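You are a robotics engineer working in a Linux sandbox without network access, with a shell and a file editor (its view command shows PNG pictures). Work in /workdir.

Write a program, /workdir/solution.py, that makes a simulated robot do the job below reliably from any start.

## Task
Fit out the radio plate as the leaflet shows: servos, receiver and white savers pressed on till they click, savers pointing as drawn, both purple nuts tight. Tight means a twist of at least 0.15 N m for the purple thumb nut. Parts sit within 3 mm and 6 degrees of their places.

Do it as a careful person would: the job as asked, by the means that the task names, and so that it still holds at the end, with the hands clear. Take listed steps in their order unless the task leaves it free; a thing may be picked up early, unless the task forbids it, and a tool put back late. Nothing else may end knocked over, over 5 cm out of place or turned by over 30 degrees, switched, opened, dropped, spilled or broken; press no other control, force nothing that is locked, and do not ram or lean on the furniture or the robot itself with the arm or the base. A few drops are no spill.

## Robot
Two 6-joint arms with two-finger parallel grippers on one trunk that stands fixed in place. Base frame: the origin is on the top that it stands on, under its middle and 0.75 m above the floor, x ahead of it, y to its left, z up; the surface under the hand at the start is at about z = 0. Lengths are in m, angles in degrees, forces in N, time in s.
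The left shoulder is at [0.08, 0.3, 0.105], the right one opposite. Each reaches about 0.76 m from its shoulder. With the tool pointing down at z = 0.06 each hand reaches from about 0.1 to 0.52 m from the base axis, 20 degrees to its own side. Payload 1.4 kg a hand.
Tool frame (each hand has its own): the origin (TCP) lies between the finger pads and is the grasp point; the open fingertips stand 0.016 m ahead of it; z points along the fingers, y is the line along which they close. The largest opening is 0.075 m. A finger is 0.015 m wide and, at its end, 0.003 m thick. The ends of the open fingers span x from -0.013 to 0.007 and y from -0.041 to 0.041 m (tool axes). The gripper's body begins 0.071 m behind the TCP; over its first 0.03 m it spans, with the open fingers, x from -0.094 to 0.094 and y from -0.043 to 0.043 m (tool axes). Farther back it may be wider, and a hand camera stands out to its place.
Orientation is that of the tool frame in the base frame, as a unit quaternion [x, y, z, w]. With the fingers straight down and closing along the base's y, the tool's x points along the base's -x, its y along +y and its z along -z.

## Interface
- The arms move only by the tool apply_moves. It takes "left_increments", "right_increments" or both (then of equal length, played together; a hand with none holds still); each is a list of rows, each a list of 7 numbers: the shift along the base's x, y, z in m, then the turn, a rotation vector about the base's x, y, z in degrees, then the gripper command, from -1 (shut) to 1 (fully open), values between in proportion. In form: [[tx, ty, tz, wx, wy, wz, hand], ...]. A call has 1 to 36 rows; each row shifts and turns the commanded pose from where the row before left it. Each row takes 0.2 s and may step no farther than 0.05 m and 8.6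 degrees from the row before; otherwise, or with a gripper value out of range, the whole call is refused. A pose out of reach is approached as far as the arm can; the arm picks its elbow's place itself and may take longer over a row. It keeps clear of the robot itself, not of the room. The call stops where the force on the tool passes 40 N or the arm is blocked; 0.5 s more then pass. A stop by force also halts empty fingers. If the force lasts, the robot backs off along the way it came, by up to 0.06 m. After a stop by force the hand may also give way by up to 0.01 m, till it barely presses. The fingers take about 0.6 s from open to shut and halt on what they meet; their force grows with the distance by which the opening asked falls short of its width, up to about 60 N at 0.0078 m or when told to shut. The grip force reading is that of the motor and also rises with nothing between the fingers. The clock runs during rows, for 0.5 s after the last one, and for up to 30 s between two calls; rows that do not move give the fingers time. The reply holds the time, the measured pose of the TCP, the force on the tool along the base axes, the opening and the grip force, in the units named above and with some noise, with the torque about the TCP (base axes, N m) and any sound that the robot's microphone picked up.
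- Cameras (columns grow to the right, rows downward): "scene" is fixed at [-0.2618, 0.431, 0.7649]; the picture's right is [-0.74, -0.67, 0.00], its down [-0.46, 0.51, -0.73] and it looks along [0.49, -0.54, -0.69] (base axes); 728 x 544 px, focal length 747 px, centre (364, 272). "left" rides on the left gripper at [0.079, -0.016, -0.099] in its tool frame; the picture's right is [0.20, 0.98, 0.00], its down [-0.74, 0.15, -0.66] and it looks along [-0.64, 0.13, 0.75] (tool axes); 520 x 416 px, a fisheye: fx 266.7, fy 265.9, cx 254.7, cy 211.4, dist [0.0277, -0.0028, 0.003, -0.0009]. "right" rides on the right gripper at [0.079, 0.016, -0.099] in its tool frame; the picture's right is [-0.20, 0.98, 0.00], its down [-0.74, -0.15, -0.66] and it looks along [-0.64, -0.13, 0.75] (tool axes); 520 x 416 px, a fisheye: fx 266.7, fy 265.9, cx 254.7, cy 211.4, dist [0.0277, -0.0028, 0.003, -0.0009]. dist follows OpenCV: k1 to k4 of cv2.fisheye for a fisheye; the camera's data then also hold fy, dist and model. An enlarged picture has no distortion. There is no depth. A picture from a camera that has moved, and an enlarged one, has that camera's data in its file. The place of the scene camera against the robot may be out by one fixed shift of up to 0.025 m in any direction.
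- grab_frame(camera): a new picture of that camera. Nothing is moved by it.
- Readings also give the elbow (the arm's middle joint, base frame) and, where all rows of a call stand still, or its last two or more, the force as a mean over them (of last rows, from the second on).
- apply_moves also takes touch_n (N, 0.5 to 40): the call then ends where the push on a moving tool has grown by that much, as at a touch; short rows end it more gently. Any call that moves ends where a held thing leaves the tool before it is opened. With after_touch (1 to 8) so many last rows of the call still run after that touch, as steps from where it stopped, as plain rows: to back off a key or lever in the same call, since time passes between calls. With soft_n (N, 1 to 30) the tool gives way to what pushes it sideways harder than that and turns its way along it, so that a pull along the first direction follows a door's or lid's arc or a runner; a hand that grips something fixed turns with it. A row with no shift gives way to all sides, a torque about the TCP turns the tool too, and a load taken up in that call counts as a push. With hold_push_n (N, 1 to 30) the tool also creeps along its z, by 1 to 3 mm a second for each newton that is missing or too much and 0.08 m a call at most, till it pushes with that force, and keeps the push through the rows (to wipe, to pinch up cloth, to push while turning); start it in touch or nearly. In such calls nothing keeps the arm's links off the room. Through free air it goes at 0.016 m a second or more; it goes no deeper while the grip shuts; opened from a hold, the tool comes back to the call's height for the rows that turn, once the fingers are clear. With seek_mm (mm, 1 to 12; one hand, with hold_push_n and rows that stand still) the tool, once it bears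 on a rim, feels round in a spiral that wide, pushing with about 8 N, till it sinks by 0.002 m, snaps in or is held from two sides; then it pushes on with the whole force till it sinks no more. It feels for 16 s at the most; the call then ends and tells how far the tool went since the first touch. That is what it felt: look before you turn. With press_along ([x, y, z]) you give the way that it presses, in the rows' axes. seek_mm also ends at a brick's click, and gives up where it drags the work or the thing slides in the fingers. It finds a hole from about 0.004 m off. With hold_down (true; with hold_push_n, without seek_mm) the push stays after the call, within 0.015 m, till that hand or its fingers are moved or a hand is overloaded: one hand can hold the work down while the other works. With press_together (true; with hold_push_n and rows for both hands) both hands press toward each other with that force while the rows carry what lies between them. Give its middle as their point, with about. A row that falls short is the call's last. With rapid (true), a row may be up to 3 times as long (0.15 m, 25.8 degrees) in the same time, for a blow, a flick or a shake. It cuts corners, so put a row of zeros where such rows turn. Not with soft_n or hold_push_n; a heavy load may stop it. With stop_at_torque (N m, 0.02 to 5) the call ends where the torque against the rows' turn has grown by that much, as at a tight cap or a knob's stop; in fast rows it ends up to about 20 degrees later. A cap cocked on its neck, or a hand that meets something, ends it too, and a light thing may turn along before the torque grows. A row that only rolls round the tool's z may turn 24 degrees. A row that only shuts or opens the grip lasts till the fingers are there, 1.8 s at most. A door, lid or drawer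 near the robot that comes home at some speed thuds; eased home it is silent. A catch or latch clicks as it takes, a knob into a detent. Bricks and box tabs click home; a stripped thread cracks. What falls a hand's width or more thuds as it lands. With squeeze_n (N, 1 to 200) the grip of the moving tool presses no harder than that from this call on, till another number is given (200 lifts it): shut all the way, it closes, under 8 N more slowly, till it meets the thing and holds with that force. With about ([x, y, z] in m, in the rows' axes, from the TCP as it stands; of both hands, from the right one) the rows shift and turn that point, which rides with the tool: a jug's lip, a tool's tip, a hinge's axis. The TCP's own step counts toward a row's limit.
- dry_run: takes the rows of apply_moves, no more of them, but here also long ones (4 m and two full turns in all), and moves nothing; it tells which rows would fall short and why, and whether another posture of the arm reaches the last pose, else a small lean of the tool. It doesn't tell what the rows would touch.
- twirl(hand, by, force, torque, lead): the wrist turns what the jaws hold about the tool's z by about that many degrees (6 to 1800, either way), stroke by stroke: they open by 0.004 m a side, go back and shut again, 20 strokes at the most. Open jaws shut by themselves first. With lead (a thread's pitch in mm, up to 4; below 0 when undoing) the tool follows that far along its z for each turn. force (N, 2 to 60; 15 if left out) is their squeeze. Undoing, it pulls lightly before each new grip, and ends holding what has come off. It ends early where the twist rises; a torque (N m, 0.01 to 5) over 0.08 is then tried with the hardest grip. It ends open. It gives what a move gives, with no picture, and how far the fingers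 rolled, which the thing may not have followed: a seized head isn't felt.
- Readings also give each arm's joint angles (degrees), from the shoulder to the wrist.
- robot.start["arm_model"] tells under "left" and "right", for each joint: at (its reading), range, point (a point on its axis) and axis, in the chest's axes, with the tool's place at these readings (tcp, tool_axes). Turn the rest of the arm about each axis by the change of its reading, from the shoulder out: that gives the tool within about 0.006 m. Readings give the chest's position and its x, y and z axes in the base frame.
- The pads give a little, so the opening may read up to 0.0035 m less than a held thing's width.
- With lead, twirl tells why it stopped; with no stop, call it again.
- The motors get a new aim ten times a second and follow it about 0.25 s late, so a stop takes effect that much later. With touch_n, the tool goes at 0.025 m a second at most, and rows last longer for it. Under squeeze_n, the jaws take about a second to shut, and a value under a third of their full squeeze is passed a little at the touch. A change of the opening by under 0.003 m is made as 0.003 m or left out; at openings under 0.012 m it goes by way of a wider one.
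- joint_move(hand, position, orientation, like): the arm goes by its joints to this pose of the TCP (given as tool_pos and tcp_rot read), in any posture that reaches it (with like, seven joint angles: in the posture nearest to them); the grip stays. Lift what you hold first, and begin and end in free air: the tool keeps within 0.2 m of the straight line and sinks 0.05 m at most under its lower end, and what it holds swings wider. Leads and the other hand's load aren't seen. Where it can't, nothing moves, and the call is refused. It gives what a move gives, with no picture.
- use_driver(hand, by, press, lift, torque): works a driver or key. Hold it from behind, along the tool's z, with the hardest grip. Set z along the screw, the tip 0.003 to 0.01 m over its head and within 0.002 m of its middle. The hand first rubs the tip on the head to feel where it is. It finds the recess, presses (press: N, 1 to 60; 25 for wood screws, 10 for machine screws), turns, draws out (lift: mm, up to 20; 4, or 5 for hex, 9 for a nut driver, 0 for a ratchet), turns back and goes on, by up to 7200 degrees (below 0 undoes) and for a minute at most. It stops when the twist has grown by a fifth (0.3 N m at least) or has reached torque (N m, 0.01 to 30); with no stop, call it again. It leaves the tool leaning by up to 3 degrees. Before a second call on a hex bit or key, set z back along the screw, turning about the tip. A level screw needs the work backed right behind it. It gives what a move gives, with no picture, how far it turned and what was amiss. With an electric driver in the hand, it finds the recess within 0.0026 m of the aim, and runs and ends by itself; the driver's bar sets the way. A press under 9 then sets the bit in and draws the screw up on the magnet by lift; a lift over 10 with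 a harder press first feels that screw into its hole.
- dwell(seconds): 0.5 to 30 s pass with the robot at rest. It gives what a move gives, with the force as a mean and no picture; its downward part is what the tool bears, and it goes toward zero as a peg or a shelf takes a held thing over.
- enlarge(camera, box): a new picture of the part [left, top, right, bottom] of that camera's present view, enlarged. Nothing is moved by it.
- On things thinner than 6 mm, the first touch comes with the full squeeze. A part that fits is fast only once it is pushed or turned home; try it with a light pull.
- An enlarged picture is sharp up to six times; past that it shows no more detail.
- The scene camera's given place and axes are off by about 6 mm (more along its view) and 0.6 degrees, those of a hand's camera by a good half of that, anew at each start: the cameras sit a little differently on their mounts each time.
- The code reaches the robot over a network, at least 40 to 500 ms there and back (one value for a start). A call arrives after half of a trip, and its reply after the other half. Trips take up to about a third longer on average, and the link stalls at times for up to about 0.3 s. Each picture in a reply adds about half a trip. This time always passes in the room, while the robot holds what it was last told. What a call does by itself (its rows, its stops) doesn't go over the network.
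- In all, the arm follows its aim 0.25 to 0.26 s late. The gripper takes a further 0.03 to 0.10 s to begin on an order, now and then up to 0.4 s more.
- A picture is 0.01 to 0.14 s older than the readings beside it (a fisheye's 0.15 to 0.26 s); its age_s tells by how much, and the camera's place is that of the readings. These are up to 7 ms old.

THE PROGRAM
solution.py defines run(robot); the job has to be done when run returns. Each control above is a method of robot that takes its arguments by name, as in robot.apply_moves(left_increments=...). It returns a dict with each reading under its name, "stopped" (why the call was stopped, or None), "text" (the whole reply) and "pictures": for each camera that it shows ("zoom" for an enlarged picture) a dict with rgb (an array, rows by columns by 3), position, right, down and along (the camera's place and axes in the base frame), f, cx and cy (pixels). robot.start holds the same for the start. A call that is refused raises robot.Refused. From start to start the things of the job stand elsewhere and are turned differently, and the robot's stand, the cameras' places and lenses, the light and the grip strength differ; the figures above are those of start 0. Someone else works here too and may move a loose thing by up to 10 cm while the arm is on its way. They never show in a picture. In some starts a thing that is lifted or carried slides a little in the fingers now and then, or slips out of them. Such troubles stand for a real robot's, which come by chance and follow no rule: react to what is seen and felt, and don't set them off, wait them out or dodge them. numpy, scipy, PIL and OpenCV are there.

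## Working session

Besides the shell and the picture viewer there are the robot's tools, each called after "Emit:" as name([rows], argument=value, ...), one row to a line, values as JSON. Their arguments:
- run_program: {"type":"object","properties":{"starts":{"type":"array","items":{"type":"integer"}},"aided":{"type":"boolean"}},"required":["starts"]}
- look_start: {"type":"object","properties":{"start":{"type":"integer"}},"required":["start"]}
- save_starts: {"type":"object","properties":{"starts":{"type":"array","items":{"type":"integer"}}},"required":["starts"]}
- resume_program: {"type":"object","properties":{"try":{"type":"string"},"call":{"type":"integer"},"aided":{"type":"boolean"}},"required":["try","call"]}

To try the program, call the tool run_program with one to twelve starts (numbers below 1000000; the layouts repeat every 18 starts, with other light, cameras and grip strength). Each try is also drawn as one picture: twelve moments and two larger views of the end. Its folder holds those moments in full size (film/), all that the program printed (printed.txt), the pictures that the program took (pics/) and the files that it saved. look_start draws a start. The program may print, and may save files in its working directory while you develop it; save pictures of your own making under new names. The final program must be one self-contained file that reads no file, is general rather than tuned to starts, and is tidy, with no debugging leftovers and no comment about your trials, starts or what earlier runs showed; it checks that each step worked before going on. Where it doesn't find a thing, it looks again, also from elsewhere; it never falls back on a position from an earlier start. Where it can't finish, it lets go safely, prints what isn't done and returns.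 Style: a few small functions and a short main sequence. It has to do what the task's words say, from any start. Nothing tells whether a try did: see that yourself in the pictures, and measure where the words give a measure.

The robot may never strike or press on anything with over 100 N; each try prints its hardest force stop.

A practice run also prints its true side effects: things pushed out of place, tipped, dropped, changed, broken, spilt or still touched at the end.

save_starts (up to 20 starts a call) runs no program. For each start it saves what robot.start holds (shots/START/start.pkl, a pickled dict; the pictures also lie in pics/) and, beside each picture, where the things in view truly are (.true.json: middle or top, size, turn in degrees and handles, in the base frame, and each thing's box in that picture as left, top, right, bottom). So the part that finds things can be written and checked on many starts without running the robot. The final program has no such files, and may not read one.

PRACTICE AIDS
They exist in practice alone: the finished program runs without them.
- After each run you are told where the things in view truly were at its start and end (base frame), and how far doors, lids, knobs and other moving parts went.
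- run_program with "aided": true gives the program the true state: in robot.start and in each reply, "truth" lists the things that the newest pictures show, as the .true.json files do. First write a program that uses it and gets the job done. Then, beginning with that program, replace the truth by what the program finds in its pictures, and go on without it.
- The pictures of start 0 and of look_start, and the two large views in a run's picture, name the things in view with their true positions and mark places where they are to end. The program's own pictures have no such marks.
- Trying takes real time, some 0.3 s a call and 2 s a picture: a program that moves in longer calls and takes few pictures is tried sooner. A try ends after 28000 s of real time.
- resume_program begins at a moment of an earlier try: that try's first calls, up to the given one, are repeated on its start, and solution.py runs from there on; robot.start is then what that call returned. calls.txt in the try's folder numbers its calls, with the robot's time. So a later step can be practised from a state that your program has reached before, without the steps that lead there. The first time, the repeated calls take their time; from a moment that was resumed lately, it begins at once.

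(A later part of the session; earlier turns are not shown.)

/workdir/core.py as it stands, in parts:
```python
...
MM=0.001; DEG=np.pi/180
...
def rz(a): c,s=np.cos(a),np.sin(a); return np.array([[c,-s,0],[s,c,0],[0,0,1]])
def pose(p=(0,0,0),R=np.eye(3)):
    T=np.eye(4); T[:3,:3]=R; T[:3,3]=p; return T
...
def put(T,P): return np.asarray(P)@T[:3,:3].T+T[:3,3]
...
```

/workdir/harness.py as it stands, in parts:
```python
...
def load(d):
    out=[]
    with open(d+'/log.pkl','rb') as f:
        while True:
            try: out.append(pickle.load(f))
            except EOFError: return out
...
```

```bash
cd /workdir && ls && cat core.py
```

```text
__pycache__
core.py
harness.py
mont.py
pics
refine.py
runs
shapes.py
shots
solution.py
start0
tmp
vis.py
import numpy as np, cv2
from scipy.spatial.transform import Rotation
from scipy.spatial import ConvexHull
MM=0.001; DEG=np.pi/180
def turn(v): return cv2.Rodrigues(np.asarray(v,float))[0]
def turn_of(R): return Rotation.from_matrix(R).as_rotvec()
def rx(a): c,s=np.cos(a),np.sin(a); return np.array([[1,0,0],[0,c,-s],[0,s,c]])
def ry(a): c,s=np.cos(a),np.sin(a); return np.array([[c,0,s],[0,1,0],[-s,0,c]])
def rz(a): c,s=np.cos(a),np.sin(a); return np.array([[c,-s,0],[s,c,0],[0,0,1]])
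def pose(p=(0,0,0),R=np.eye(3)):
    T=np.eye(4); T[:3,:3]=R; T[:3,3]=p; return T
def inv(T): return pose(-T[:3,:3].T@T[:3,3],T[:3,:3].T)
def put(T,P): return np.asarray(P)@T[:3,:3].T+T[:3,3]
def gap(A,B): return np.r_[B[:3,3]-A[:3,3],turn_of(B[:3,:3]@A[:3,:3].T)]
def nudge(T,d): return pose(T[:3,3]+d[:3],turn(d[3:])@T[:3,:3])
DOWN=np.diag([-1.,1,-1])
BASE={'left':np.array([0.06,0.3,0.105]),'right':np.array([0.06,-0.3,0.105])}
SIGN={'left':np.array([-1,1,1,1,-1,-1]),'right':np.ones(6)}
def chain(side,q):
    R=rz(q[0]); p0=BASE[side]; p1=p0+R@[0.02,0,0]
    R2=R@ry(q[1]); p2=p1+R2@[0,0,0.264]
    R3=R2@ry(q[2]-np.pi/2); p3=p2+R3@[0.245,0,0.06]
    R4=R3@ry(q[3]-np.pi/2); p4=p3+R4@[0,0,-0.074]
    R5=R4@rx(np.pi/2-q[4]); R6=R5@rz(-q[5])
    T=pose(p4+R6@[-0.044,0,-0.1663],R6@DOWN)
    return T,np.array([p0,p1,p2,p3,p4,p4]),np.array([[0,0,1],R[:,1],R[:,1],R[:,1],-R4[:,0],-R5[:,2]])
def fk(side,q): return chain(side,q)[0]
def ik(side,T):
    R6=T[:3,:3]@DOWN
    w=T[:3,3]-R6@[-0.044,0,-0.1663]-BASE[side]
    q0=np.arctan2(w[1],w[0]); M=rz(-q0)@R6
    pitch=np.arctan2(M[0,2],M[2,2]); side_tilt=-np.arcsin(np.clip(M[1,2],-1,1)); roll=np.arctan2(M[1,0],M[1,1])
    r=np.hypot(w[0],w[1])-0.02+0.074*np.sin(pitch); h=w[2]+0.074*np.cos(pitch)
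    a,b=0.264,np.hypot(0.245,0.06); d=np.hypot(r,h)
    if d>a+b-0.002: return None
    q1=np.arctan2(r,h)-np.arccos(np.clip((a*a+d*d-b*b)/(2*a*d),-1,1))
    q2=np.pi-np.arccos(np.clip((a*a+b*b-d*d)/(2*a*b),-1,1))+np.arctan2(0.06,0.245)
    return np.array([q0,q1,q2,pitch+np.pi-q1-q2,np.pi/2-side_tilt,-roll])
def qread(side,r): return np.radians(r[side+'_joint angles'])[[0,1,3,4,5,6]]*SIGN[side]+(np.pi*np.eye(6)[4] if side=='left' else 0)
def tread(side,r): return pose(r[side+'_tool_pos'],Rotation.from_quat(r[side+'_tcp_rot']).as_matrix())
LIM=np.radians([[-148,173],[-88,118],[2,175],[-88,88],[2,178],[-118,118]])
def ok(q,m=3): return q is not None and np.all(q>LIM[:,0]+m*DEG) and np.all(q<LIM[:,1]-m*DEG)
class Cam:
    def __init__(s,p,T=None):
        s.rgb=p.get('rgb'); s.f=p['f']; s.fy=p.get('fy',p['f']); s.c=np.array([p['cx'],p['cy']]); s.dist=p.get('dist') if p.get('model')=='fisheye' else None
        R=np.c_[p['right'],p['down'],p['along']]; u,_,v=np.linalg.svd(R)
        s.T=pose(p['position'],u@v) if T is None else T
    def px(s,P):
        Q=(np.asarray(P)-s.T[:3,3])@s.T[:3,:3]
        if s.dist is None: return Q[...,:2]/np.maximum(Q[...,2:],1e-6)*[s.f,s.fy]+s.c
        r=np.linalg.norm(Q[...,:2],axis=-1,keepdims=True)+1e-12; t=np.arctan2(r,Q[...,2:]); k=s.dist
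        return Q[...,:2]/r*t*(1+k[0]*t**2+k[1]*t**4+k[2]*t**6+k[3]*t**8)*[s.f,s.fy]+s.c
def box_of(cam,P,pad=4):
    uv=cam.px(P); lo=uv.min(0)-pad; hi=uv.max(0)+pad
    return [int(max(0,lo[0])),int(max(0,lo[1])),int(min(519,hi[0])),int(min(415,hi[1]))]
class Mini:
    def __init__(s,robot,side):
        s.robot=robot; s.side=side; s.cmd=tread(side,robot.start); s.grip=1; s.r=robot.start
        p=robot.start['pictures'][side]; s.C=inv(s.cmd)@Cam(p).T; s.pic=p
    def rows(s,Ts,**k):
        rows=[]
        for T in Ts:
            g=gap(s.cmd,T); s.cmd=T; rows.append([*g[:3],*np.degrees(g[3:]),s.grip])
        for i in range(0,len(rows),36): s.r=s.robot.apply_moves(**{s.side+'_increments':rows[i:i+36]},**k)
        return s.r
    def go(s,T,dither=False):
        a=ik(s.side,s.cmd); b=ik(s.side,T); g=gap(s.cmd,T)
        n=int(max(np.linalg.norm(g[:3])/0.025,np.linalg.norm(g[3:])/DEG/6,np.abs(b-a).max()/DEG/6))+2
        qs=[a+(b-a)*t for t in np.linspace(0,1,n+1)[1:]]+[b]*2
        if dither: qs+=[b+np.array([.5,-1,1,-1.2,1.2,1])*DEG*a*(-1)**i for i,a in enumerate(np.linspace(1.6,0.4,8)) for _ in range(2)]+[b]*2
        return s.rows([fk(s.side,q) for q in qs])
    def cam(s): return Cam(s.pic,tread(s.side,s.r)@s.C)
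```

```bash
cd /workdir && cat vis.py && cat shapes.py && cat harness.py && cat mont.py && cat solution.py
```

```text
from core import *
def rect(cx,cy,a,b): return np.array([[cx-a,cy-b],[cx+a,cy-b],[cx+a,cy+b],[cx-a,cy+b]],float)
def ring(cx,cy,r,n=48):
    a=np.arange(n)*2*np.pi/n; return np.c_[cx+r*np.cos(a),cy+r*np.sin(a)]
def planes(points):
    e=ConvexHull(points).equations; return e[np.unique(e.round(6),axis=0,return_index=True)[1]]
class Shape:
    """Sizes in mm. Convex solids that hide things, and points on the edges that show in a picture."""
    def __init__(s,step):
        s.step=step; s.solids=[]; s.corners=[]; s.rows=[]; s.frame=np.eye(3)
    def line(s,a,b,A,B,sharp=True,weight=1.0):
        a,b=np.array(a,float),np.array(b,float); L=np.linalg.norm(b-a); n=max(1,int(np.ceil(L/s.step-0.3)))
        F=s.frame
        for t in (np.arange(n)+.5)/n:
            s.rows.append(np.r_[F@(a+(b-a)*t)*MM,F@(b-a)/L,F@A,F@B,sharp,weight*min(1,L/n/s.step)])
    def rim(s,poly,z,up=1,out=1,weight=1.0,sharp=True):
        for a,b in zip(poly,np.roll(poly,-1,0)):
            d=(b-a)/np.linalg.norm(b-a); s.line([*a,z],[*b,z],[0,0,up],[out*d[1],-out*d[0],0],sharp,weight)
    def solid(s,poly,z0,z1):
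        poly=poly[::max(1,len(poly)//16)]
        P=np.vstack([np.c_[poly,np.full(len(poly),z)] for z in (z0,z1)])@s.frame.T*MM
        s.solids.append(planes(P)); s.corners.append(P)
    def prism(s,poly,z0,z1,top=1.0,foot=1.0,sides=1.0,solid=True):
        if solid: s.solid(poly,z0,z1)
        if top: s.rim(poly,z1,1,1,top)
        if foot: s.rim(poly,z0,-1,1,foot)
        d=np.roll(poly,-1,0)-poly; N=np.c_[d[:,1],-d[:,0],0*d[:,0]]; N/=np.linalg.norm(N,axis=1)[:,None]
        if sides:
            for p,A,B in zip(poly,N,np.roll(N,1,0)): s.line([*p,z0],[*p,z1],A,B,A@B<0.5,sides)
    def done(s):
        R=np.array(s.rows); s.P,s.T,s.A,s.B=R[:,0:3],R[:,3:6],R[:,6:9],R[:,9:12]; s.sharp=R[:,12]>0; s.w=R[:,13]
        s.hull=np.vstack(s.corners); return s
def hidden(P,eye,solids):
    out=np.zeros(len(P),bool); D=eye-P
    for E in solids:
        a=P@E[:,:3].T+E[:,3]; b=D@E[:,:3].T
        t=-a/np.where(np.abs(b)<1e-12,1e-12,b)
        out|=np.maximum(np.where(b<0,t,-1).max(1),0)<np.minimum(np.where(b>=0,t,2).min(1),1)
    return out
def feature(rgb,lum=1.0,chroma=1.5,blur=0.9):
    I=np.sqrt(cv2.GaussianBlur(rgb.astype(np.float32),(0,0),blur)+6)
    L=I.mean(2)
    return np.dstack([lum*L,chroma*(I[...,0]-I[...,1])*12/L,chroma*(I[...,2]-(I[...,0]+I[...,1])/2)*12/L]).astype(np.float32)
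def sample(F,uv):
    sh=uv.shape[:-1]; u=uv.reshape(-1,sh[-1],2).astype(np.float32)
    return cv2.remap(F,u[...,0],u[...,1],cv2.INTER_LINEAR,borderMode=cv2.BORDER_REPLICATE).reshape(*sh,-1)
def seen(shape,T,cam,others=()):
    eye=put(inv(T),cam.T[:3,3]); V=eye-shape.P; V/=np.linalg.norm(V,axis=1)[:,None]
    a,b=(V*shape.A).sum(1),(V*shape.B).sum(1)
    outline=(a>0)!=(b>0)
    i=np.flatnonzero(outline|(shape.sharp&(a>0)&(b>0)))
    i=i[~hidden(shape.P[i]+(shape.A[i]+shape.B[i])*0.25*MM,eye,shape.solids)]
    W=put(T,shape.P[i]); uv=cam.px(W); h,w=cam.rgb.shape[:2]
    keep=(uv[:,0]>3)&(uv[:,0]<w-4)&(uv[:,1]>3)&(uv[:,1]<h-4)&((W-cam.T[:3,3])@cam.T[:3,2]>0.01)
    for solids,To in others:
        Ti=inv(To); keep&=~hidden(put(Ti,W),put(Ti,cam.T[:3,3]),solids)
    return i[keep],outline[i[keep]]
def across(shape,T,cam,i):
    W=put(T,shape.P[i]); uv=cam.px(W); t=cam.px(W+shape.T[i]@T[:3,:3].T*1e-4)-uv
    t/=np.linalg.norm(t,axis=1)[:,None]+1e-12
    return W,uv,t,np.c_[-t[:,1],t[:,0]]
def edge_strength(F,uv,t,n,reach):
    s=np.arange(-reach-1,reach+1.1,1.0)
    g=sum(sample(F,uv[:,None]+s[None,:,None]*n[:,None]+k*t[:,None]) for k in (-1.5,0,1.5))/3
    return s[1:-1],np.linalg.norm(g[:,2:]-g[:,:-2],axis=2)/2
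def match(F,uv,t,n,sigma,floor=0.12):
    s,G=edge_strength(F,uv,t,n,int(2.5*sigma)+2)
    peak=(G[:,1:-1]>=G[:,:-2])&(G[:,1:-1]>G[:,2:])
    S=np.where(peak,G[:,1:-1]**2/(G[:,1:-1]**2+(3*floor)**2)*np.exp(-0.5*(s[1:-1]/sigma)**2),0)
    k=S.argmax(1); r=np.arange(len(k)); a,b,c=G[r,k],G[r,k+1],G[r,k+2]
    off=s[k+1]+np.clip(0.5*(a-c)/np.minimum(a-2*b+c,-1e-6),-.5,.5)
    return off,np.where(S[r,k]>0,b**2/(b**2+(3*floor)**2),0)
def jac(cam,W,n,origin):
    uv=cam.px(W); D=np.stack([((cam.px(W+e*1e-5)-uv)*n).sum(1)/1e-5 for e in np.eye(3)],1)
    return np.c_[D,np.cross(W-origin,D)]
def fit(shape,T,cams,info,T0=None,others=(),sigmas=(10,6,4,2.5,1.6,1.2,1.2),inner=0.5):
    T0=T if T0 is None else T0
    for sigma in sigmas:
        obs=[]
        for cam in cams:
            i,outline=seen(shape,T,cam,others)
            if len(i)<4: continue
            W,uv,t,n=across(shape,T,cam,i); off,q=match(cam.F,uv,t,n,sigma)
            obs.append((jac(cam,W,n,T[:3,3]),off,q,shape.w[i]*np.where(outline,1,inner)))
        if not obs: return T,0.0,info,0
        J,off,q,w0=[np.concatenate(x) for x in zip(*obs)]; d=np.zeros(6); e0=gap(T,T0)
        for _ in range(5):
            w=w0*q/(1+((off-J@d)/(0.6*sigma))**2)**2/(sigma*1.5)**2
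            H=J.T@(J*w[:,None])+info; d=np.linalg.solve(H,J.T@(w*off)+info@e0)
        T=nudge(T,d)
    score=(w0*q*np.exp(-0.5*((off-J@d)/1.0)**2)).sum()/w0.sum()
    return T,score,H,w0.sum()
def shifts(shape,T,cam,reach,others=(),best=3,blur=3):
    """Picture shifts at which the shape's edges lie on edges of the picture."""
    i,_=seen(shape,T,cam,others)
    if len(i)<4: return []
    W,uv,t,n=across(shape,T,cam,i); k=blur
    F=cv2.resize(cv2.GaussianBlur(cam.F,(0,0),k*.6),None,fx=1/k,fy=1/k,interpolation=cv2.INTER_AREA)
    gx,gy=cv2.Sobel(F,-1,1,0)/8,cv2.Sobel(F,-1,0,1)/8; r=int(reach/k)+1; h,w=F.shape[:2]
    bins=np.round(np.arctan2(n[:,1],n[:,0])/np.pi*12).astype(int)%12; S=np.zeros((2*r+1,2*r+1),np.float32)
    for b in np.unique(bins):
        a=b*np.pi/12; G=np.linalg.norm(gx*np.cos(a)+gy*np.sin(a),axis=2); G=np.maximum(G-0.7*np.linalg.norm(gy*np.cos(a)-gx*np.sin(a),axis=2),0)
        G=np.pad(G/(G+0.8),r)
        for (x,y),wt in zip(np.minimum(((uv[bins==b]+.5)/k).astype(int),[w-1,h-1]),shape.w[i][bins==b]): S+=wt*G[y:y+2*r+1,x:x+2*r+1]
    y,x=np.nonzero(S==cv2.dilate(S,np.ones((5,5)))); o=np.argsort(-S[y,x])[:best]
    return [(S[y[j],x[j]]/shape.w[i].sum(),(np.array([x[j],y[j]])-r)*float(k),uv.mean(0)) for j in o]
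def ray(cam,uv):
    d=(np.asarray(uv,float)-cam.c)/[cam.f,cam.fy]
    if cam.dist is not None:
        r=np.linalg.norm(d,axis=-1,keepdims=True)+1e-12; t=r; k=cam.dist
        for _ in range(5): t=r/(1+k[0]*t**2+k[1]*t**4+k[2]*t**6+k[3]*t**8)
        v=np.concatenate([d/r*np.sin(t),np.cos(t)],-1)
    else:
        v=np.concatenate([d,np.ones(d.shape[:-1]+(1,))],-1); v/=np.linalg.norm(v,axis=-1,keepdims=True)
    return v@cam.T[:3,:3].T
def swing(T,cam,v):
    c=cam.T[:3,3]; return pose(c,turn(v))@pose(-c)@T
def draw(shape,T,cam,others=(),img=None,col=(0,255,0),scale=1):
    img=cv2.resize(cam.rgb,None,fx=scale,fy=scale,interpolation=cv2.INTER_CUBIC) if img is None else img
    i,_=seen(shape,T,cam,others)
    for u in cam.px(put(T,shape.P[i])): cv2.circle(img,tuple(np.round(((u+.5)*scale-.5)*16).astype(int)),10,col,-1,cv2.LINE_AA,4)
    return img
def tile(imgs,out,cols):
    from PIL import Image
    h=max(i.shape[0] for i in imgs); w=max(i.shape[1] for i in imgs); rows=(len(imgs)+cols-1)//cols
    M=np.zeros((h*rows,w*cols,3),np.uint8)
    for k,i in enumerate(imgs): M[k//cols*h:k//cols*h+i.shape[0],k%cols*w:k%cols*w+i.shape[1]]=i
    Image.fromarray(M).save(out)
PLATE=dict(dx=96,dy=44,dz=39.5,dt=2.5,bz=7,sx=66,sy=35,sz=89,sr=2.7,rxx=14,rxa=15.7,rxb=21.0,rxz=47,rxw=2.4,bax=66,baa=17.6,bab=29.3,baz=48.5,baw=2.4,w1=-75,w2=-31,wa=10.4,wb=20.5,bx=100,by=48)
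def plate_shape(p=PLATE):
    s=Shape(2.5)
    s.prism(rect(0,0,p['bx'],p['by']),0,p['bz'],.5,.3,.3)
    s.prism(rect(0,0,p['dx'],p['dy']),p['dz']-p['dt'],p['dz'])
    for x in (p['w1'],p['w2']): s.rim(rect(x,0,p['wa'],p['wb']),p['dz'],1,-1,.7)
    for x,a,b,z,w in ((p['rxx'],p['rxa'],p['rxb'],p['rxz'],p['rxw']),(p['bax'],p['baa'],p['bab'],p['baz'],p['baw'])):
        s.prism(rect(x,0,a,b),p['dz'],z,1.5,1.5,1.5); s.rim(rect(x,0,a-w,b-w),z,1,-1,.5)
    for y in (-p['sy'],p['sy']): s.prism(ring(p['sx'],y,p['sr'],24),p['dz'],p['sz']-2,0,0,1)
    return s.done()
from vis import *
def loft(s,A,B,weight=1.0):
    """Convex piece between two 3-D outlines; only its silhouette counts."""
    A,B=np.array(A,float),np.array(B,float); c=np.vstack([A,B]).mean(0); n=len(A)
    N=np.array([np.cross(B[(i+1)%n]-A[i],B[i]-A[(i+1)%n]) for i in range(n)]); N/=np.linalg.norm(N,axis=1)[:,None]
    N*=np.sign(((A+B)/2-c)[0]@N[0])
    for i in range(n): s.line(A[i],B[i],N[i],N[i-1],False,weight)
    P=np.vstack([A,B])*MM; s.solids.append(planes(P)); s.corners.append(P)
    return N
FINGER={'f0': 5.2, 'b0': -7.0, 't0': 2.9, 'z0': 16, 'zb': 16, 'f1': 5.3, 'b1': -26.8, 't1': 7.6, 'z1': -10.9, 'f2': 5.6, 'b2': -57.5, 't2': 19.5, 'y0': 0.1, 'y2': 3.1, 'bo': 0.0}
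def finger_shape(width,p=FINGER):
    s=Shape(1.0)
    for sg in (1,-1):
        def level(f,b,t,z,zb,y): return [[f,sg*(width/2+y),z],[f,sg*(width/2+t),z],[b+p['bo']*t/7,sg*(width/2+t),zb],[b,sg*(width/2+y),zb]]
        L=[level(p['f0'],p['b0'],p['t0'],p['z0'],p['zb'],p['y0']),level(p['f1'],p['b1'],p['t1'],p['z1'],p['z1'],p['y0']),level(p['f2'],p['b2'],p['t2'],-40,-40,p['y2'])]
        N=loft(s,L[0],L[1]); loft(s,L[1],L[2],.7)
        for i in range(4): s.line(L[0][i],L[0][(i+1)%4],N[i],[0,0,1],False,3)
    return s.done()
SERVO=dict(a=10,b=20,h=37,f0=27,f1=29.5,fa=9.5,fb=27,sy=-10,br=6.5,bh=39,sr=3,sh=44,l0=3,l1=17,la=8.5)
def servo_shape(p=SERVO):
    s=Shape(1.0)
    s.prism(rect(0,0,p['a'],p['b']),0,p['h'])
    for sg in (1,-1): s.prism(rect(0,sg*(p['fb']+p['b']-1)/2,p['fa'],(p['fb']-p['b']+1)/2),p['f0'],p['f1'])
    s.prism(ring(0,p['sy'],p['br']),p['h'],p['bh'],.7,0,.7); s.prism(ring(0,p['sy'],p['sr']),p['bh'],p['sh'],1.5,1,1.5)
    s.rim(rect(0,(p['l0']+p['l1'])/2,p['la'],(p['l1']-p['l0'])/2),p['h'],weight=1.5)
    return s.done()
RX=dict(a=13,b=18,h=17,l0=7,l1=15.5,la=10)
def receiver_shape(p=RX):
    s=Shape(1.0); s.prism(rect(0,0,p['a'],p['b']),0,p['h'])
    s.rim(rect(0,(p['l0']+p['l1'])/2,p['la'],(p['l1']-p['l0'])/2),p['h'],weight=2)
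    return s.done()
PACK=dict(a=14.5,b=26,h=29,r=7)
def battery_shape(p=PACK):
    s=Shape(1.2); s.frame=rx(np.pi/2); r=p['r']; t=np.linspace(0,np.pi/2,8)
    poly=np.vstack([c+r*np.c_[np.cos(t+k*np.pi/2),np.sin(t+k*np.pi/2)] for k,c in enumerate(np.roll(rect(0,p['h']/2,p['a']-r,p['h']/2-r),2,0))])
    s.prism(poly,-p['b'],p['b']); return s.done()
BAR=dict(a=9,b=44,h=8,y=35,r=3)
def bar_shape(p=BAR):
    s=Shape(1.2); s.prism(rect(0,0,p['a'],p['b']),0,p['h'])
    for y in (-p['y'],p['y']): s.rim(ring(0,y,p['r'],24),p['h'],1,-1,3)
    return s.done()
NUT=dict(r=11.8,z=5,h=15,n=6,hole=2.6,top=11.8)
def nut_shape(p=NUT):
    s=Shape(0.8); s.prism(ring(0,0,p['r']),p['z'],p['h']-.5,0); s.rim(ring(0,0,p['top']),p['h']); s.prism(ring(0,0,p['n']),0,p['z'],0); s.rim(ring(0,0,p['hole'],24),p['h'],1,-1,3)
    return s.done()
SAVER=dict(r=7.5,h=12,w0=4.5,w1=3,y1=-20.5,a0=0,a1=3.5,hole=2.3,d0=-12,d1=-16,d2=-20,dr=.9)
def saver_shape(p=SAVER):
    s=Shape(0.7); s.prism(ring(0,0,p['r']),0,p['h']); t=np.linspace(np.pi,2*np.pi,9)
    s.prism(np.vstack([np.c_[p['w1']*np.cos(t),p['y1']+p['w1']*np.sin(t)],[[p['w0'],-5],[-p['w0'],-5]]]),p['a0'],p['a1'])
    s.rim(ring(0,0,p['hole'],24),p['h'],1,-1,2)
    for k in ('d0','d1','d2'): s.rim(ring(0,p[k],p['dr'],8),p['a1'],1,-1,2)
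    return s.done()
import pickle,os,time,numpy as np
class Log:
    """Proxy that records every call (without the pixels) in log.pkl."""
    def __init__(s,robot):
        s._r=robot; s.start=robot.start; s.Refused=robot.Refused; s.n=0; s.f=open('log.pkl','wb'); s._w('start',{},robot.start)
    def _w(s,name,k,r):
        r=dict(r); r['pictures']={c:{a:b for a,b in p.items() if a!='rgb'} for c,p in r.get('pictures',{}).items()}
        pickle.dump((s.n,name,k,r),s.f); s.f.flush()
    def note(s,tag,**k):
        pickle.dump((s.n,'note:'+tag,k,{}),s.f); s.f.flush()
    def __getattr__(s,name):
        def call(**k):
            r=getattr(s._r,name)(**k); s.n+=1; s._w(name,k,r); return r
        return call
def load(d):
    out=[]
    with open(d+'/log.pkl','rb') as f:
        while True:
            try: out.append(pickle.load(f))
            except EOFError: return out
def pics(d):
    """call number -> picture dict with rgb, for calls that took a picture"""
    from PIL import Image
    import glob
    files=sorted(f for f in glob.glob(d+'/pics/*.png') if not os.path.basename(f).startswith('000_'))
    L=[e for e in load(d) if e[1] in('enlarge','grab_frame')]
    out={}
    for e,f in zip(L,files):
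        p=dict(next(iter(e[3]['pictures'].values()))); p['file']=f; p['camera']=e[2]['camera']; out[e[0]]=p
    return out
def rgb(p):
    from PIL import Image
    p=dict(p); p['rgb']=np.array(Image.open(p['file']).convert('RGB')); return p
import sys
from PIL import Image, ImageDraw
def mont(files,out,cols=2,scale=1.0,label=True):
    ims=[Image.open(f).convert('RGB') for f in files]
    ims=[i.resize((int(i.width*scale),int(i.height*scale)),Image.LANCZOS) for i in ims]
    w=max(i.width for i in ims);h=max(i.height for i in ims)
    rows=(len(ims)+cols-1)//cols
    M=Image.new('RGB',(w*cols,h*rows))
    for k,i in enumerate(ims):
        M.paste(i,((k%cols)*w,(k//cols)*h))
        if label:
            ImageDraw.Draw(M).text(((k%cols)*w+3,(k//cols)*h+3),'/'.join(files[k].split('/')[-3:]).replace('/pics','').replace('.png',''),fill=(255,0,255))
    M.save(out)
if __name__=='__main__':
    mont(sys.argv[4:],sys.argv[1],int(sys.argv[2]),float(sys.argv[3]))
import sys; sys.path.insert(0,'/workdir')
from core import *
from harness import Log
def run(robot):
    robot=Log(robot)
    A=Mini(robot,'right'); B=Mini(robot,'left')
    for H in (A,B):
        H.go(pose([0.3,H.cmd[1,3],0.13],DOWN))
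        for g in (1,0.1,-0.6):
            H.grip=g; r=H.rows([H.cmd]*5); w=r[H.side+'_width']
            b=box_of(H.cam(),put(tread(H.side,H.r),[[x,y,z] for x in(-.015,.015) for y in(-w/2-.014,w/2+.014) for z in(-.03,.022)]),3)
            robot.enlarge(camera=H.side,box=b); robot.note('finger',side=H.side,w=w,Tr=tread(H.side,H.r))
```

```bash
cd /workdir && ls start0/pics shots/0 shots/0/pics runs tmp && cat shots/0/pics/000_scene.true.json | head -80; cat start0/pics/000_right.json
```

```text
runs:
002_start0
003_start0
004_start1
004_start14
004_start5
004_start9
005_start7
006_start7
007_start11
007_start7
008_start1
009_start11
009_start13
009_start14
009_start3
009_start4
009_start7

shots/0:
pics
start.pkl

shots/0/pics:
000_left.json
000_left.png
000_left.true.json
000_right.json
000_right.png
000_right.true.json
000_scene.json
000_scene.png
000_scene.true.json

start0/pics:
000_left.json
000_left.png
000_right.json
000_right.png
000_scene.json
000_scene.png

tmp:
a.png
b.png
ba0.py
c.png
e1.py
f0.py
f1.py
j1.py
k0.py
p1.py
p2.py
platefits.pkl
platefits2.pkl
s1.py
{"time_s": 0.0, "things": [{"name": "radio plate", "centre": [0.155, -0.12, 0.045], "size": [0.2, 0.096, 0.09], "yaw": -65.0, "tilt": 0, "foot_top_z": [0.0, 0.09], "box": [350, 248, 455, 397]}, {"name": "orange battery pack", "centre": [0.278, -0.219, 0.015], "size": [0.029, 0.052, 0.029], "yaw": -4.0, "tilt": 0, "foot_top_z": [0.0, 0.029], "box": [367, 232, 405, 267]}, {"name": "yellow battery bar", "centre": [0.352, -0.147, 0.004], "size": [0.018, 0.088, 0.008], "yaw": -64.0, "tilt": 0, "foot_top_z": [0.0, 0.008], "box": [288, 245, 347, 267]}, {"name": "blue servo", "centre": [0.379, 0.07, 0.01], "size": [0.02, 0.054, 0.044], "yaw": -31.0, "tilt": 90, "foot_top_z": [0.0, 0.02], "box": [171, 303,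 209, 342]}, {"name": "white servo saver", "centre": [0.065, 0.061, 0.006], "size": [0.015, 0.031, 0.012], "yaw": -52.0, "tilt": 0, "foot_top_z": [0.0, 0.012], "box": [351, 445, 378, 462]}, {"name": "red servo", "centre": [0.166, 0.069, 0.01], "size": [0.02, 0.054, 0.044], "yaw": 44.0, "tilt": 90, "foot_top_z": [0.0, 0.02], "box": [277, 389, 322, 431]}, {"name": "white servo saver", "centre": [0.328, -0.083, 0.006], "size": [0.015, 0.031, 0.012], "yaw": 131.0, "tilt": 0, "foot_top_z": [0.0, 0.012], "box": [287, 278, 309, 290]}, {"name": "green receiver", "centre": [0.277, -0.029, 0.009], "size": [0.026, 0.036, 0.017], "yaw": -9.0, "tilt": 0, "foot_top_z": [0.0, 0.017], "box": [279, 306, 311, 336]}, {"name": "purple thumb nut", "centre": [0.332, -0.217, 0.008], "size": [0.024, 0.024, 0.015], "yaw": -94.0, "tilt": 0, "foot_top_z": [0.0, 0.015], "box": [350, 229, 366, 244]}, {"name": "purple thumb nut", "centre": [0.368, -0.332, 0.008], "size": [0.024, 0.024, 0.015], "yaw": 101.0, "tilt": 0, "foot_top_z": [0.0, 0.015], "box": [382, 186, 398, 201]}, {"name": "intake trumpet", "centre": [0.355, 0.271, 0.021], "size": [0.022, 0.021, 0.042], "yaw": -90.0, "tilt": 0, "foot_top_z": [0.0, 0.042]}, {"name": "intake trumpet", "centre": [0.359, 0.323, 0.021], "size": [0.022, 0.021, 0.042], "yaw": -90.0, "tilt": 0, "foot_top_z": [0.0, 0.042], "box": [11, 424, 40, 459]}, {"name": "brass thumb nut", "centre": [0.42, 0.295, 0.008], "size": [0.024, 0.024, 0.015], "yaw": -90.0, "tilt": 0, "foot_top_z": [0.0, 0.015], "box": [13, 394, 36, 415]}, {"name": "intake trumpet", "centre": [0.359, 0.219, 0.021], "size": [0.022, 0.021, 0.042], "yaw": -90.0, "tilt": 0, "foot_top_z": [0.0, 0.042]}, {"name": "brass thumb nut", "centre": [0.42, 0.36, 0.008], "size": [0.024, 0.024, 0.015], "yaw": -90.0, "tilt":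 0, "foot_top_z": [0.0, 0.015]}, {"name": "intake trumpet", "centre": [0.355, 0.375, 0.021], "size": [0.022, 0.021, 0.042], "yaw": -90.0, "tilt": 0, "foot_top_z": [0.0, 0.042]}]}{"position": [0.3209, -0.2814, 0.2239], "right": [0.1821, 0.9832, 0.0079], "down": [0.7541, -0.1447, 0.6406], "along": [0.631, -0.1106, -0.7679], "f": 266.7, "cx": 254.7, "cy": 211.4, "fy": 265.9, "dist": [0.0277, -0.0028, 0.003, -0.0009], "model": "fisheye", "age_s": 0.236}
```

View /workdir/start0/pics/000_scene.png

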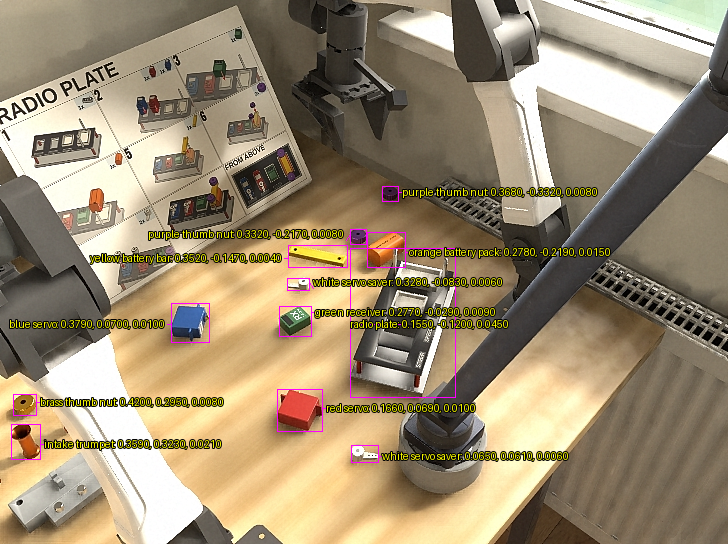

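View /workdir/tmp/b.png

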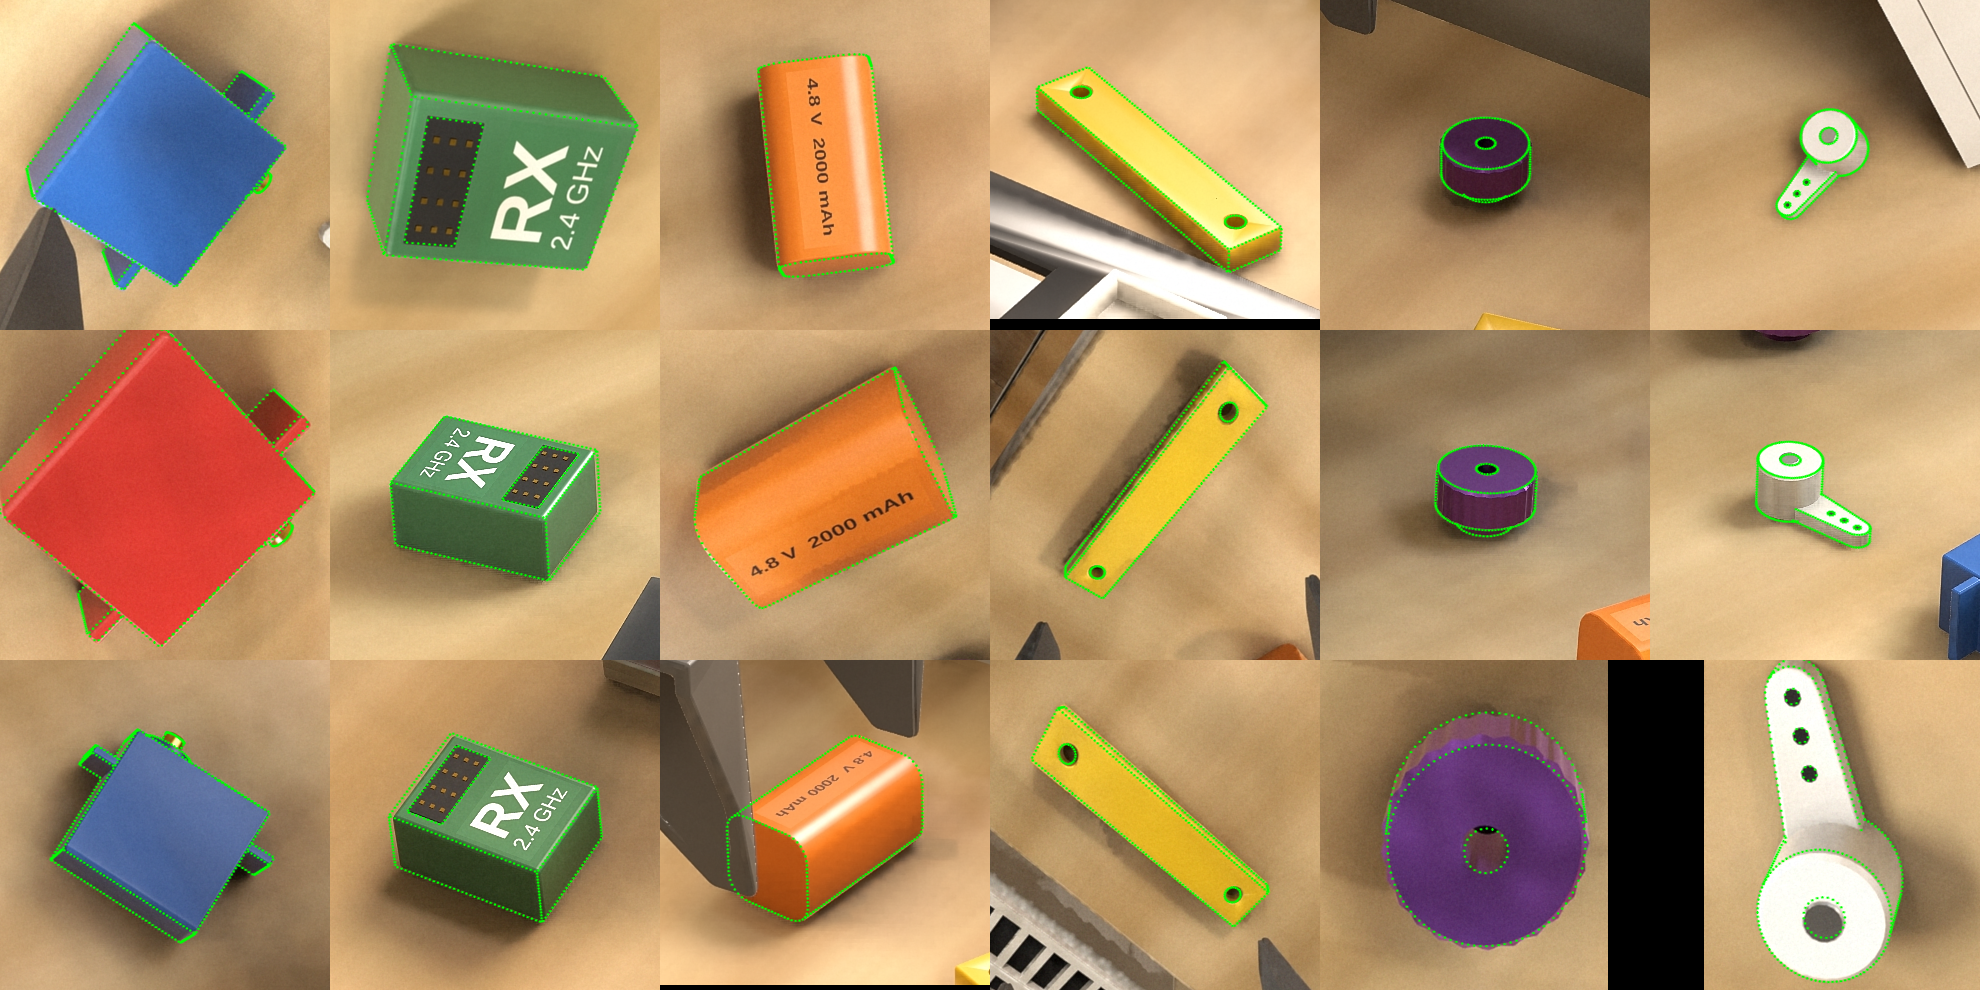

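```bash
cd /workdir && cat > tmp/lay.py <<'E'
import json,glob,sys,numpy as np
sys.path.insert(0,'/workdir')
from core import *
def things(s):
    out={}
    for c in ('scene','left','right'):
        for t in json.load(open(f'shots/{s}/pics/000_{c}.true.json'))['things']:
            out[(t['name'],tuple(t['centre']))]=t
    return list(out.values())
if __name__=='__main__':
  for s in range(18):
    T=things(s); p=[t for t in T if t['name']=='radio plate'][0]
    P=pose([*p['centre'][:2],0],rz(p['yaw']*DEG))
    d=lambda x:(np.hypot(x[0]-.06,x[1]-.3),np.hypot(x[0]-.06,x[1]+.3))
    f=lambda x:'%d/%d'%tuple(np.array(d(x))*100)
    print(s,p['centre'][:2],p['yaw'],p['foot_top_z'][0],'| places',*[f(put(P,[x*MM,y*MM,0])) for x,y in((-74,0),(-30,0),(14,0),(66,35),(66,-35))],'| parts',*[t['name'].split()[0][0]+':'+f(t['centre']) for t in sorted(T,key=lambda t:t['name']) if t['name'].split()[0] in('blue','red','green','orange','yellow','purple','white')])
E
python3 tmp/lay.py; python3 mont.py tmp/a.png 3 0.9 shots/{2,5,8,10,13,16}/pics/000_scene.png
```

```text
0 [0.155, -0.12] -65.0 0.0 | places 35/25 40/22 44/19 49/20 50/13 | parts b:39/48 g:39/34 o:56/23 p:58/28 p:70/30 r:25/38 w:23/36 w:46/34 y:53/32
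1 [0.186, 0.058] -145.0 0.0 | places 27/44 27/40 27/36 32/30 25/35 | parts b:46/28 g:38/47 o:56/26 p:55/37 p:62/34 r:53/15 w:44/23 w:48/34 y:66/21
2 [0.182, -0.162] -76.0 0.0 | places 40/23 44/20 49/17 54/19 54/12 | parts b:50/29 g:55/35 o:61/32 p:44/41 p:66/29 r:27/39 w:50/38 w:19/40 y:66/18
3 [0.255, -0.189] -111.0 0.0 | places 47/28 50/24 53/21 59/20 55/15 | parts b:47/45 g:51/51 o:38/39 p:69/36 p:68/16 r:27/33 w:57/37 w:44/50 y:68/23
4 [0.209, -0.138] 1.0 0.0 | places 44/17 45/20 46/22 45/29 51/25 | parts b:31/29 g:63/29 o:55/38 p:57/44 p:58/32 r:53/63 w:45/52 w:41/41 y:65/16
5 [0.36, -0.178] -7.0 0.0 | places 52/26 54/29 57/33 58/39 63/36 | parts b:56/10 g:42/50 o:35/36 p:68/29 p:49/38 r:29/34 w:47/63 w:31/42 y:65/21
6 [0.227, -0.108] -96.0 0.0 | places 37/31 41/27 45/24 51/23 48/18 | parts b:23/37 g:12/52 o:56/39 p:44/55 p:43/48 r:26/40 w:34/42 w:35/52 y:67/33
7 [0.25, -0.103] -140.0 0.0 | places 43/34 43/30 44/25 49/20 43/21 | parts b:67/39 g:54/46 o:63/31 p:60/17 p:47/47 r:38/48 w:51/39 w:33/44 y:66/14
8 [0.348, -0.185] 82.0 0.0 | places 62/28 58/29 55/31 49/32 53/37 | parts b:73/28 g:95/48 o:65/11 p:93/41 p:82/43 r:63/41 w:72/36 w:49/22 y:84/26
9 [0.321, -0.248] 177.0 0.0 | places 64/33 62/29 60/25 61/19 54/21 | parts b:39/21 g:56/40 o:81/42 p:72/44 p:84/37 r:50/57 w:62/46 w:49/43 y:72/31
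10 [0.204, -0.16] 8.0 0.0 | places 47/14 47/17 48/21 46/27 53/24 | parts b:30/43 g:41/34 o:60/12 p:59/35 p:61/28 r:37/50 w:61/41 w:50/32 y:66/22
11 [0.254, -0.073] -94.0 0.0 | places 35/36 39/32 43/28 49/27 46/22 | parts b:20/50 g:41/65 o:64/29 p:57/23 p:51/40 r:45/43 w:33/29 w:42/48 y:53/14
12 [0.187, -0.089] -114.0 0.0 | places 35/31 38/27 41/23 48/18 44/17 | parts b:50/31 g:61/30 o:44/36 p:40/41 p:78/43 r:34/45 w:71/36 w:26/38 y:70/28
13 [0.183, -0.081] -175.0 0.0 | places 42/29 40/26 39/24 42/18 35/25 | parts b:54/50 g:63/42 o:64/35 p:70/43 p:55/31 r:40/47 w:60/22 w:45/37 y:71/37
14 [0.316, -0.188] -81.0 0.0 | places 48/30 52/28 56/27 62/30 60/23 | parts b:66/42 g:43/38 o:51/14 p:78/36 p:70/36 r:48/47 w:57/50 w:37/44 y:70/27
15 [0.334, -0.134] -90.0 0.0 | places 45/36 48/33 52/31 58/32 55/25 | parts b:43/52 g:32/32 o:53/10 p:48/47 p:73/34 r:51/20 w:67/36 w:64/45 y:69/18
16 [0.194, -0.059] -177.0 0.0 | places 41/32 39/29 37/26 40/21 33/28 | parts b:24/46 g:56/29 o:51/14 p:31/56 p:59/12 r:40/49 w:38/41 w:46/36 y:63/25
17 [0.27, -0.19] -174.0 0.0 | places 55/30 54/26 52/22 55/16 48/19 | parts b:49/45 g:52/40 o:70/41 p:57/37 p:74/40 r:22/39 w:32/44 w:27/44 y:67/19
```

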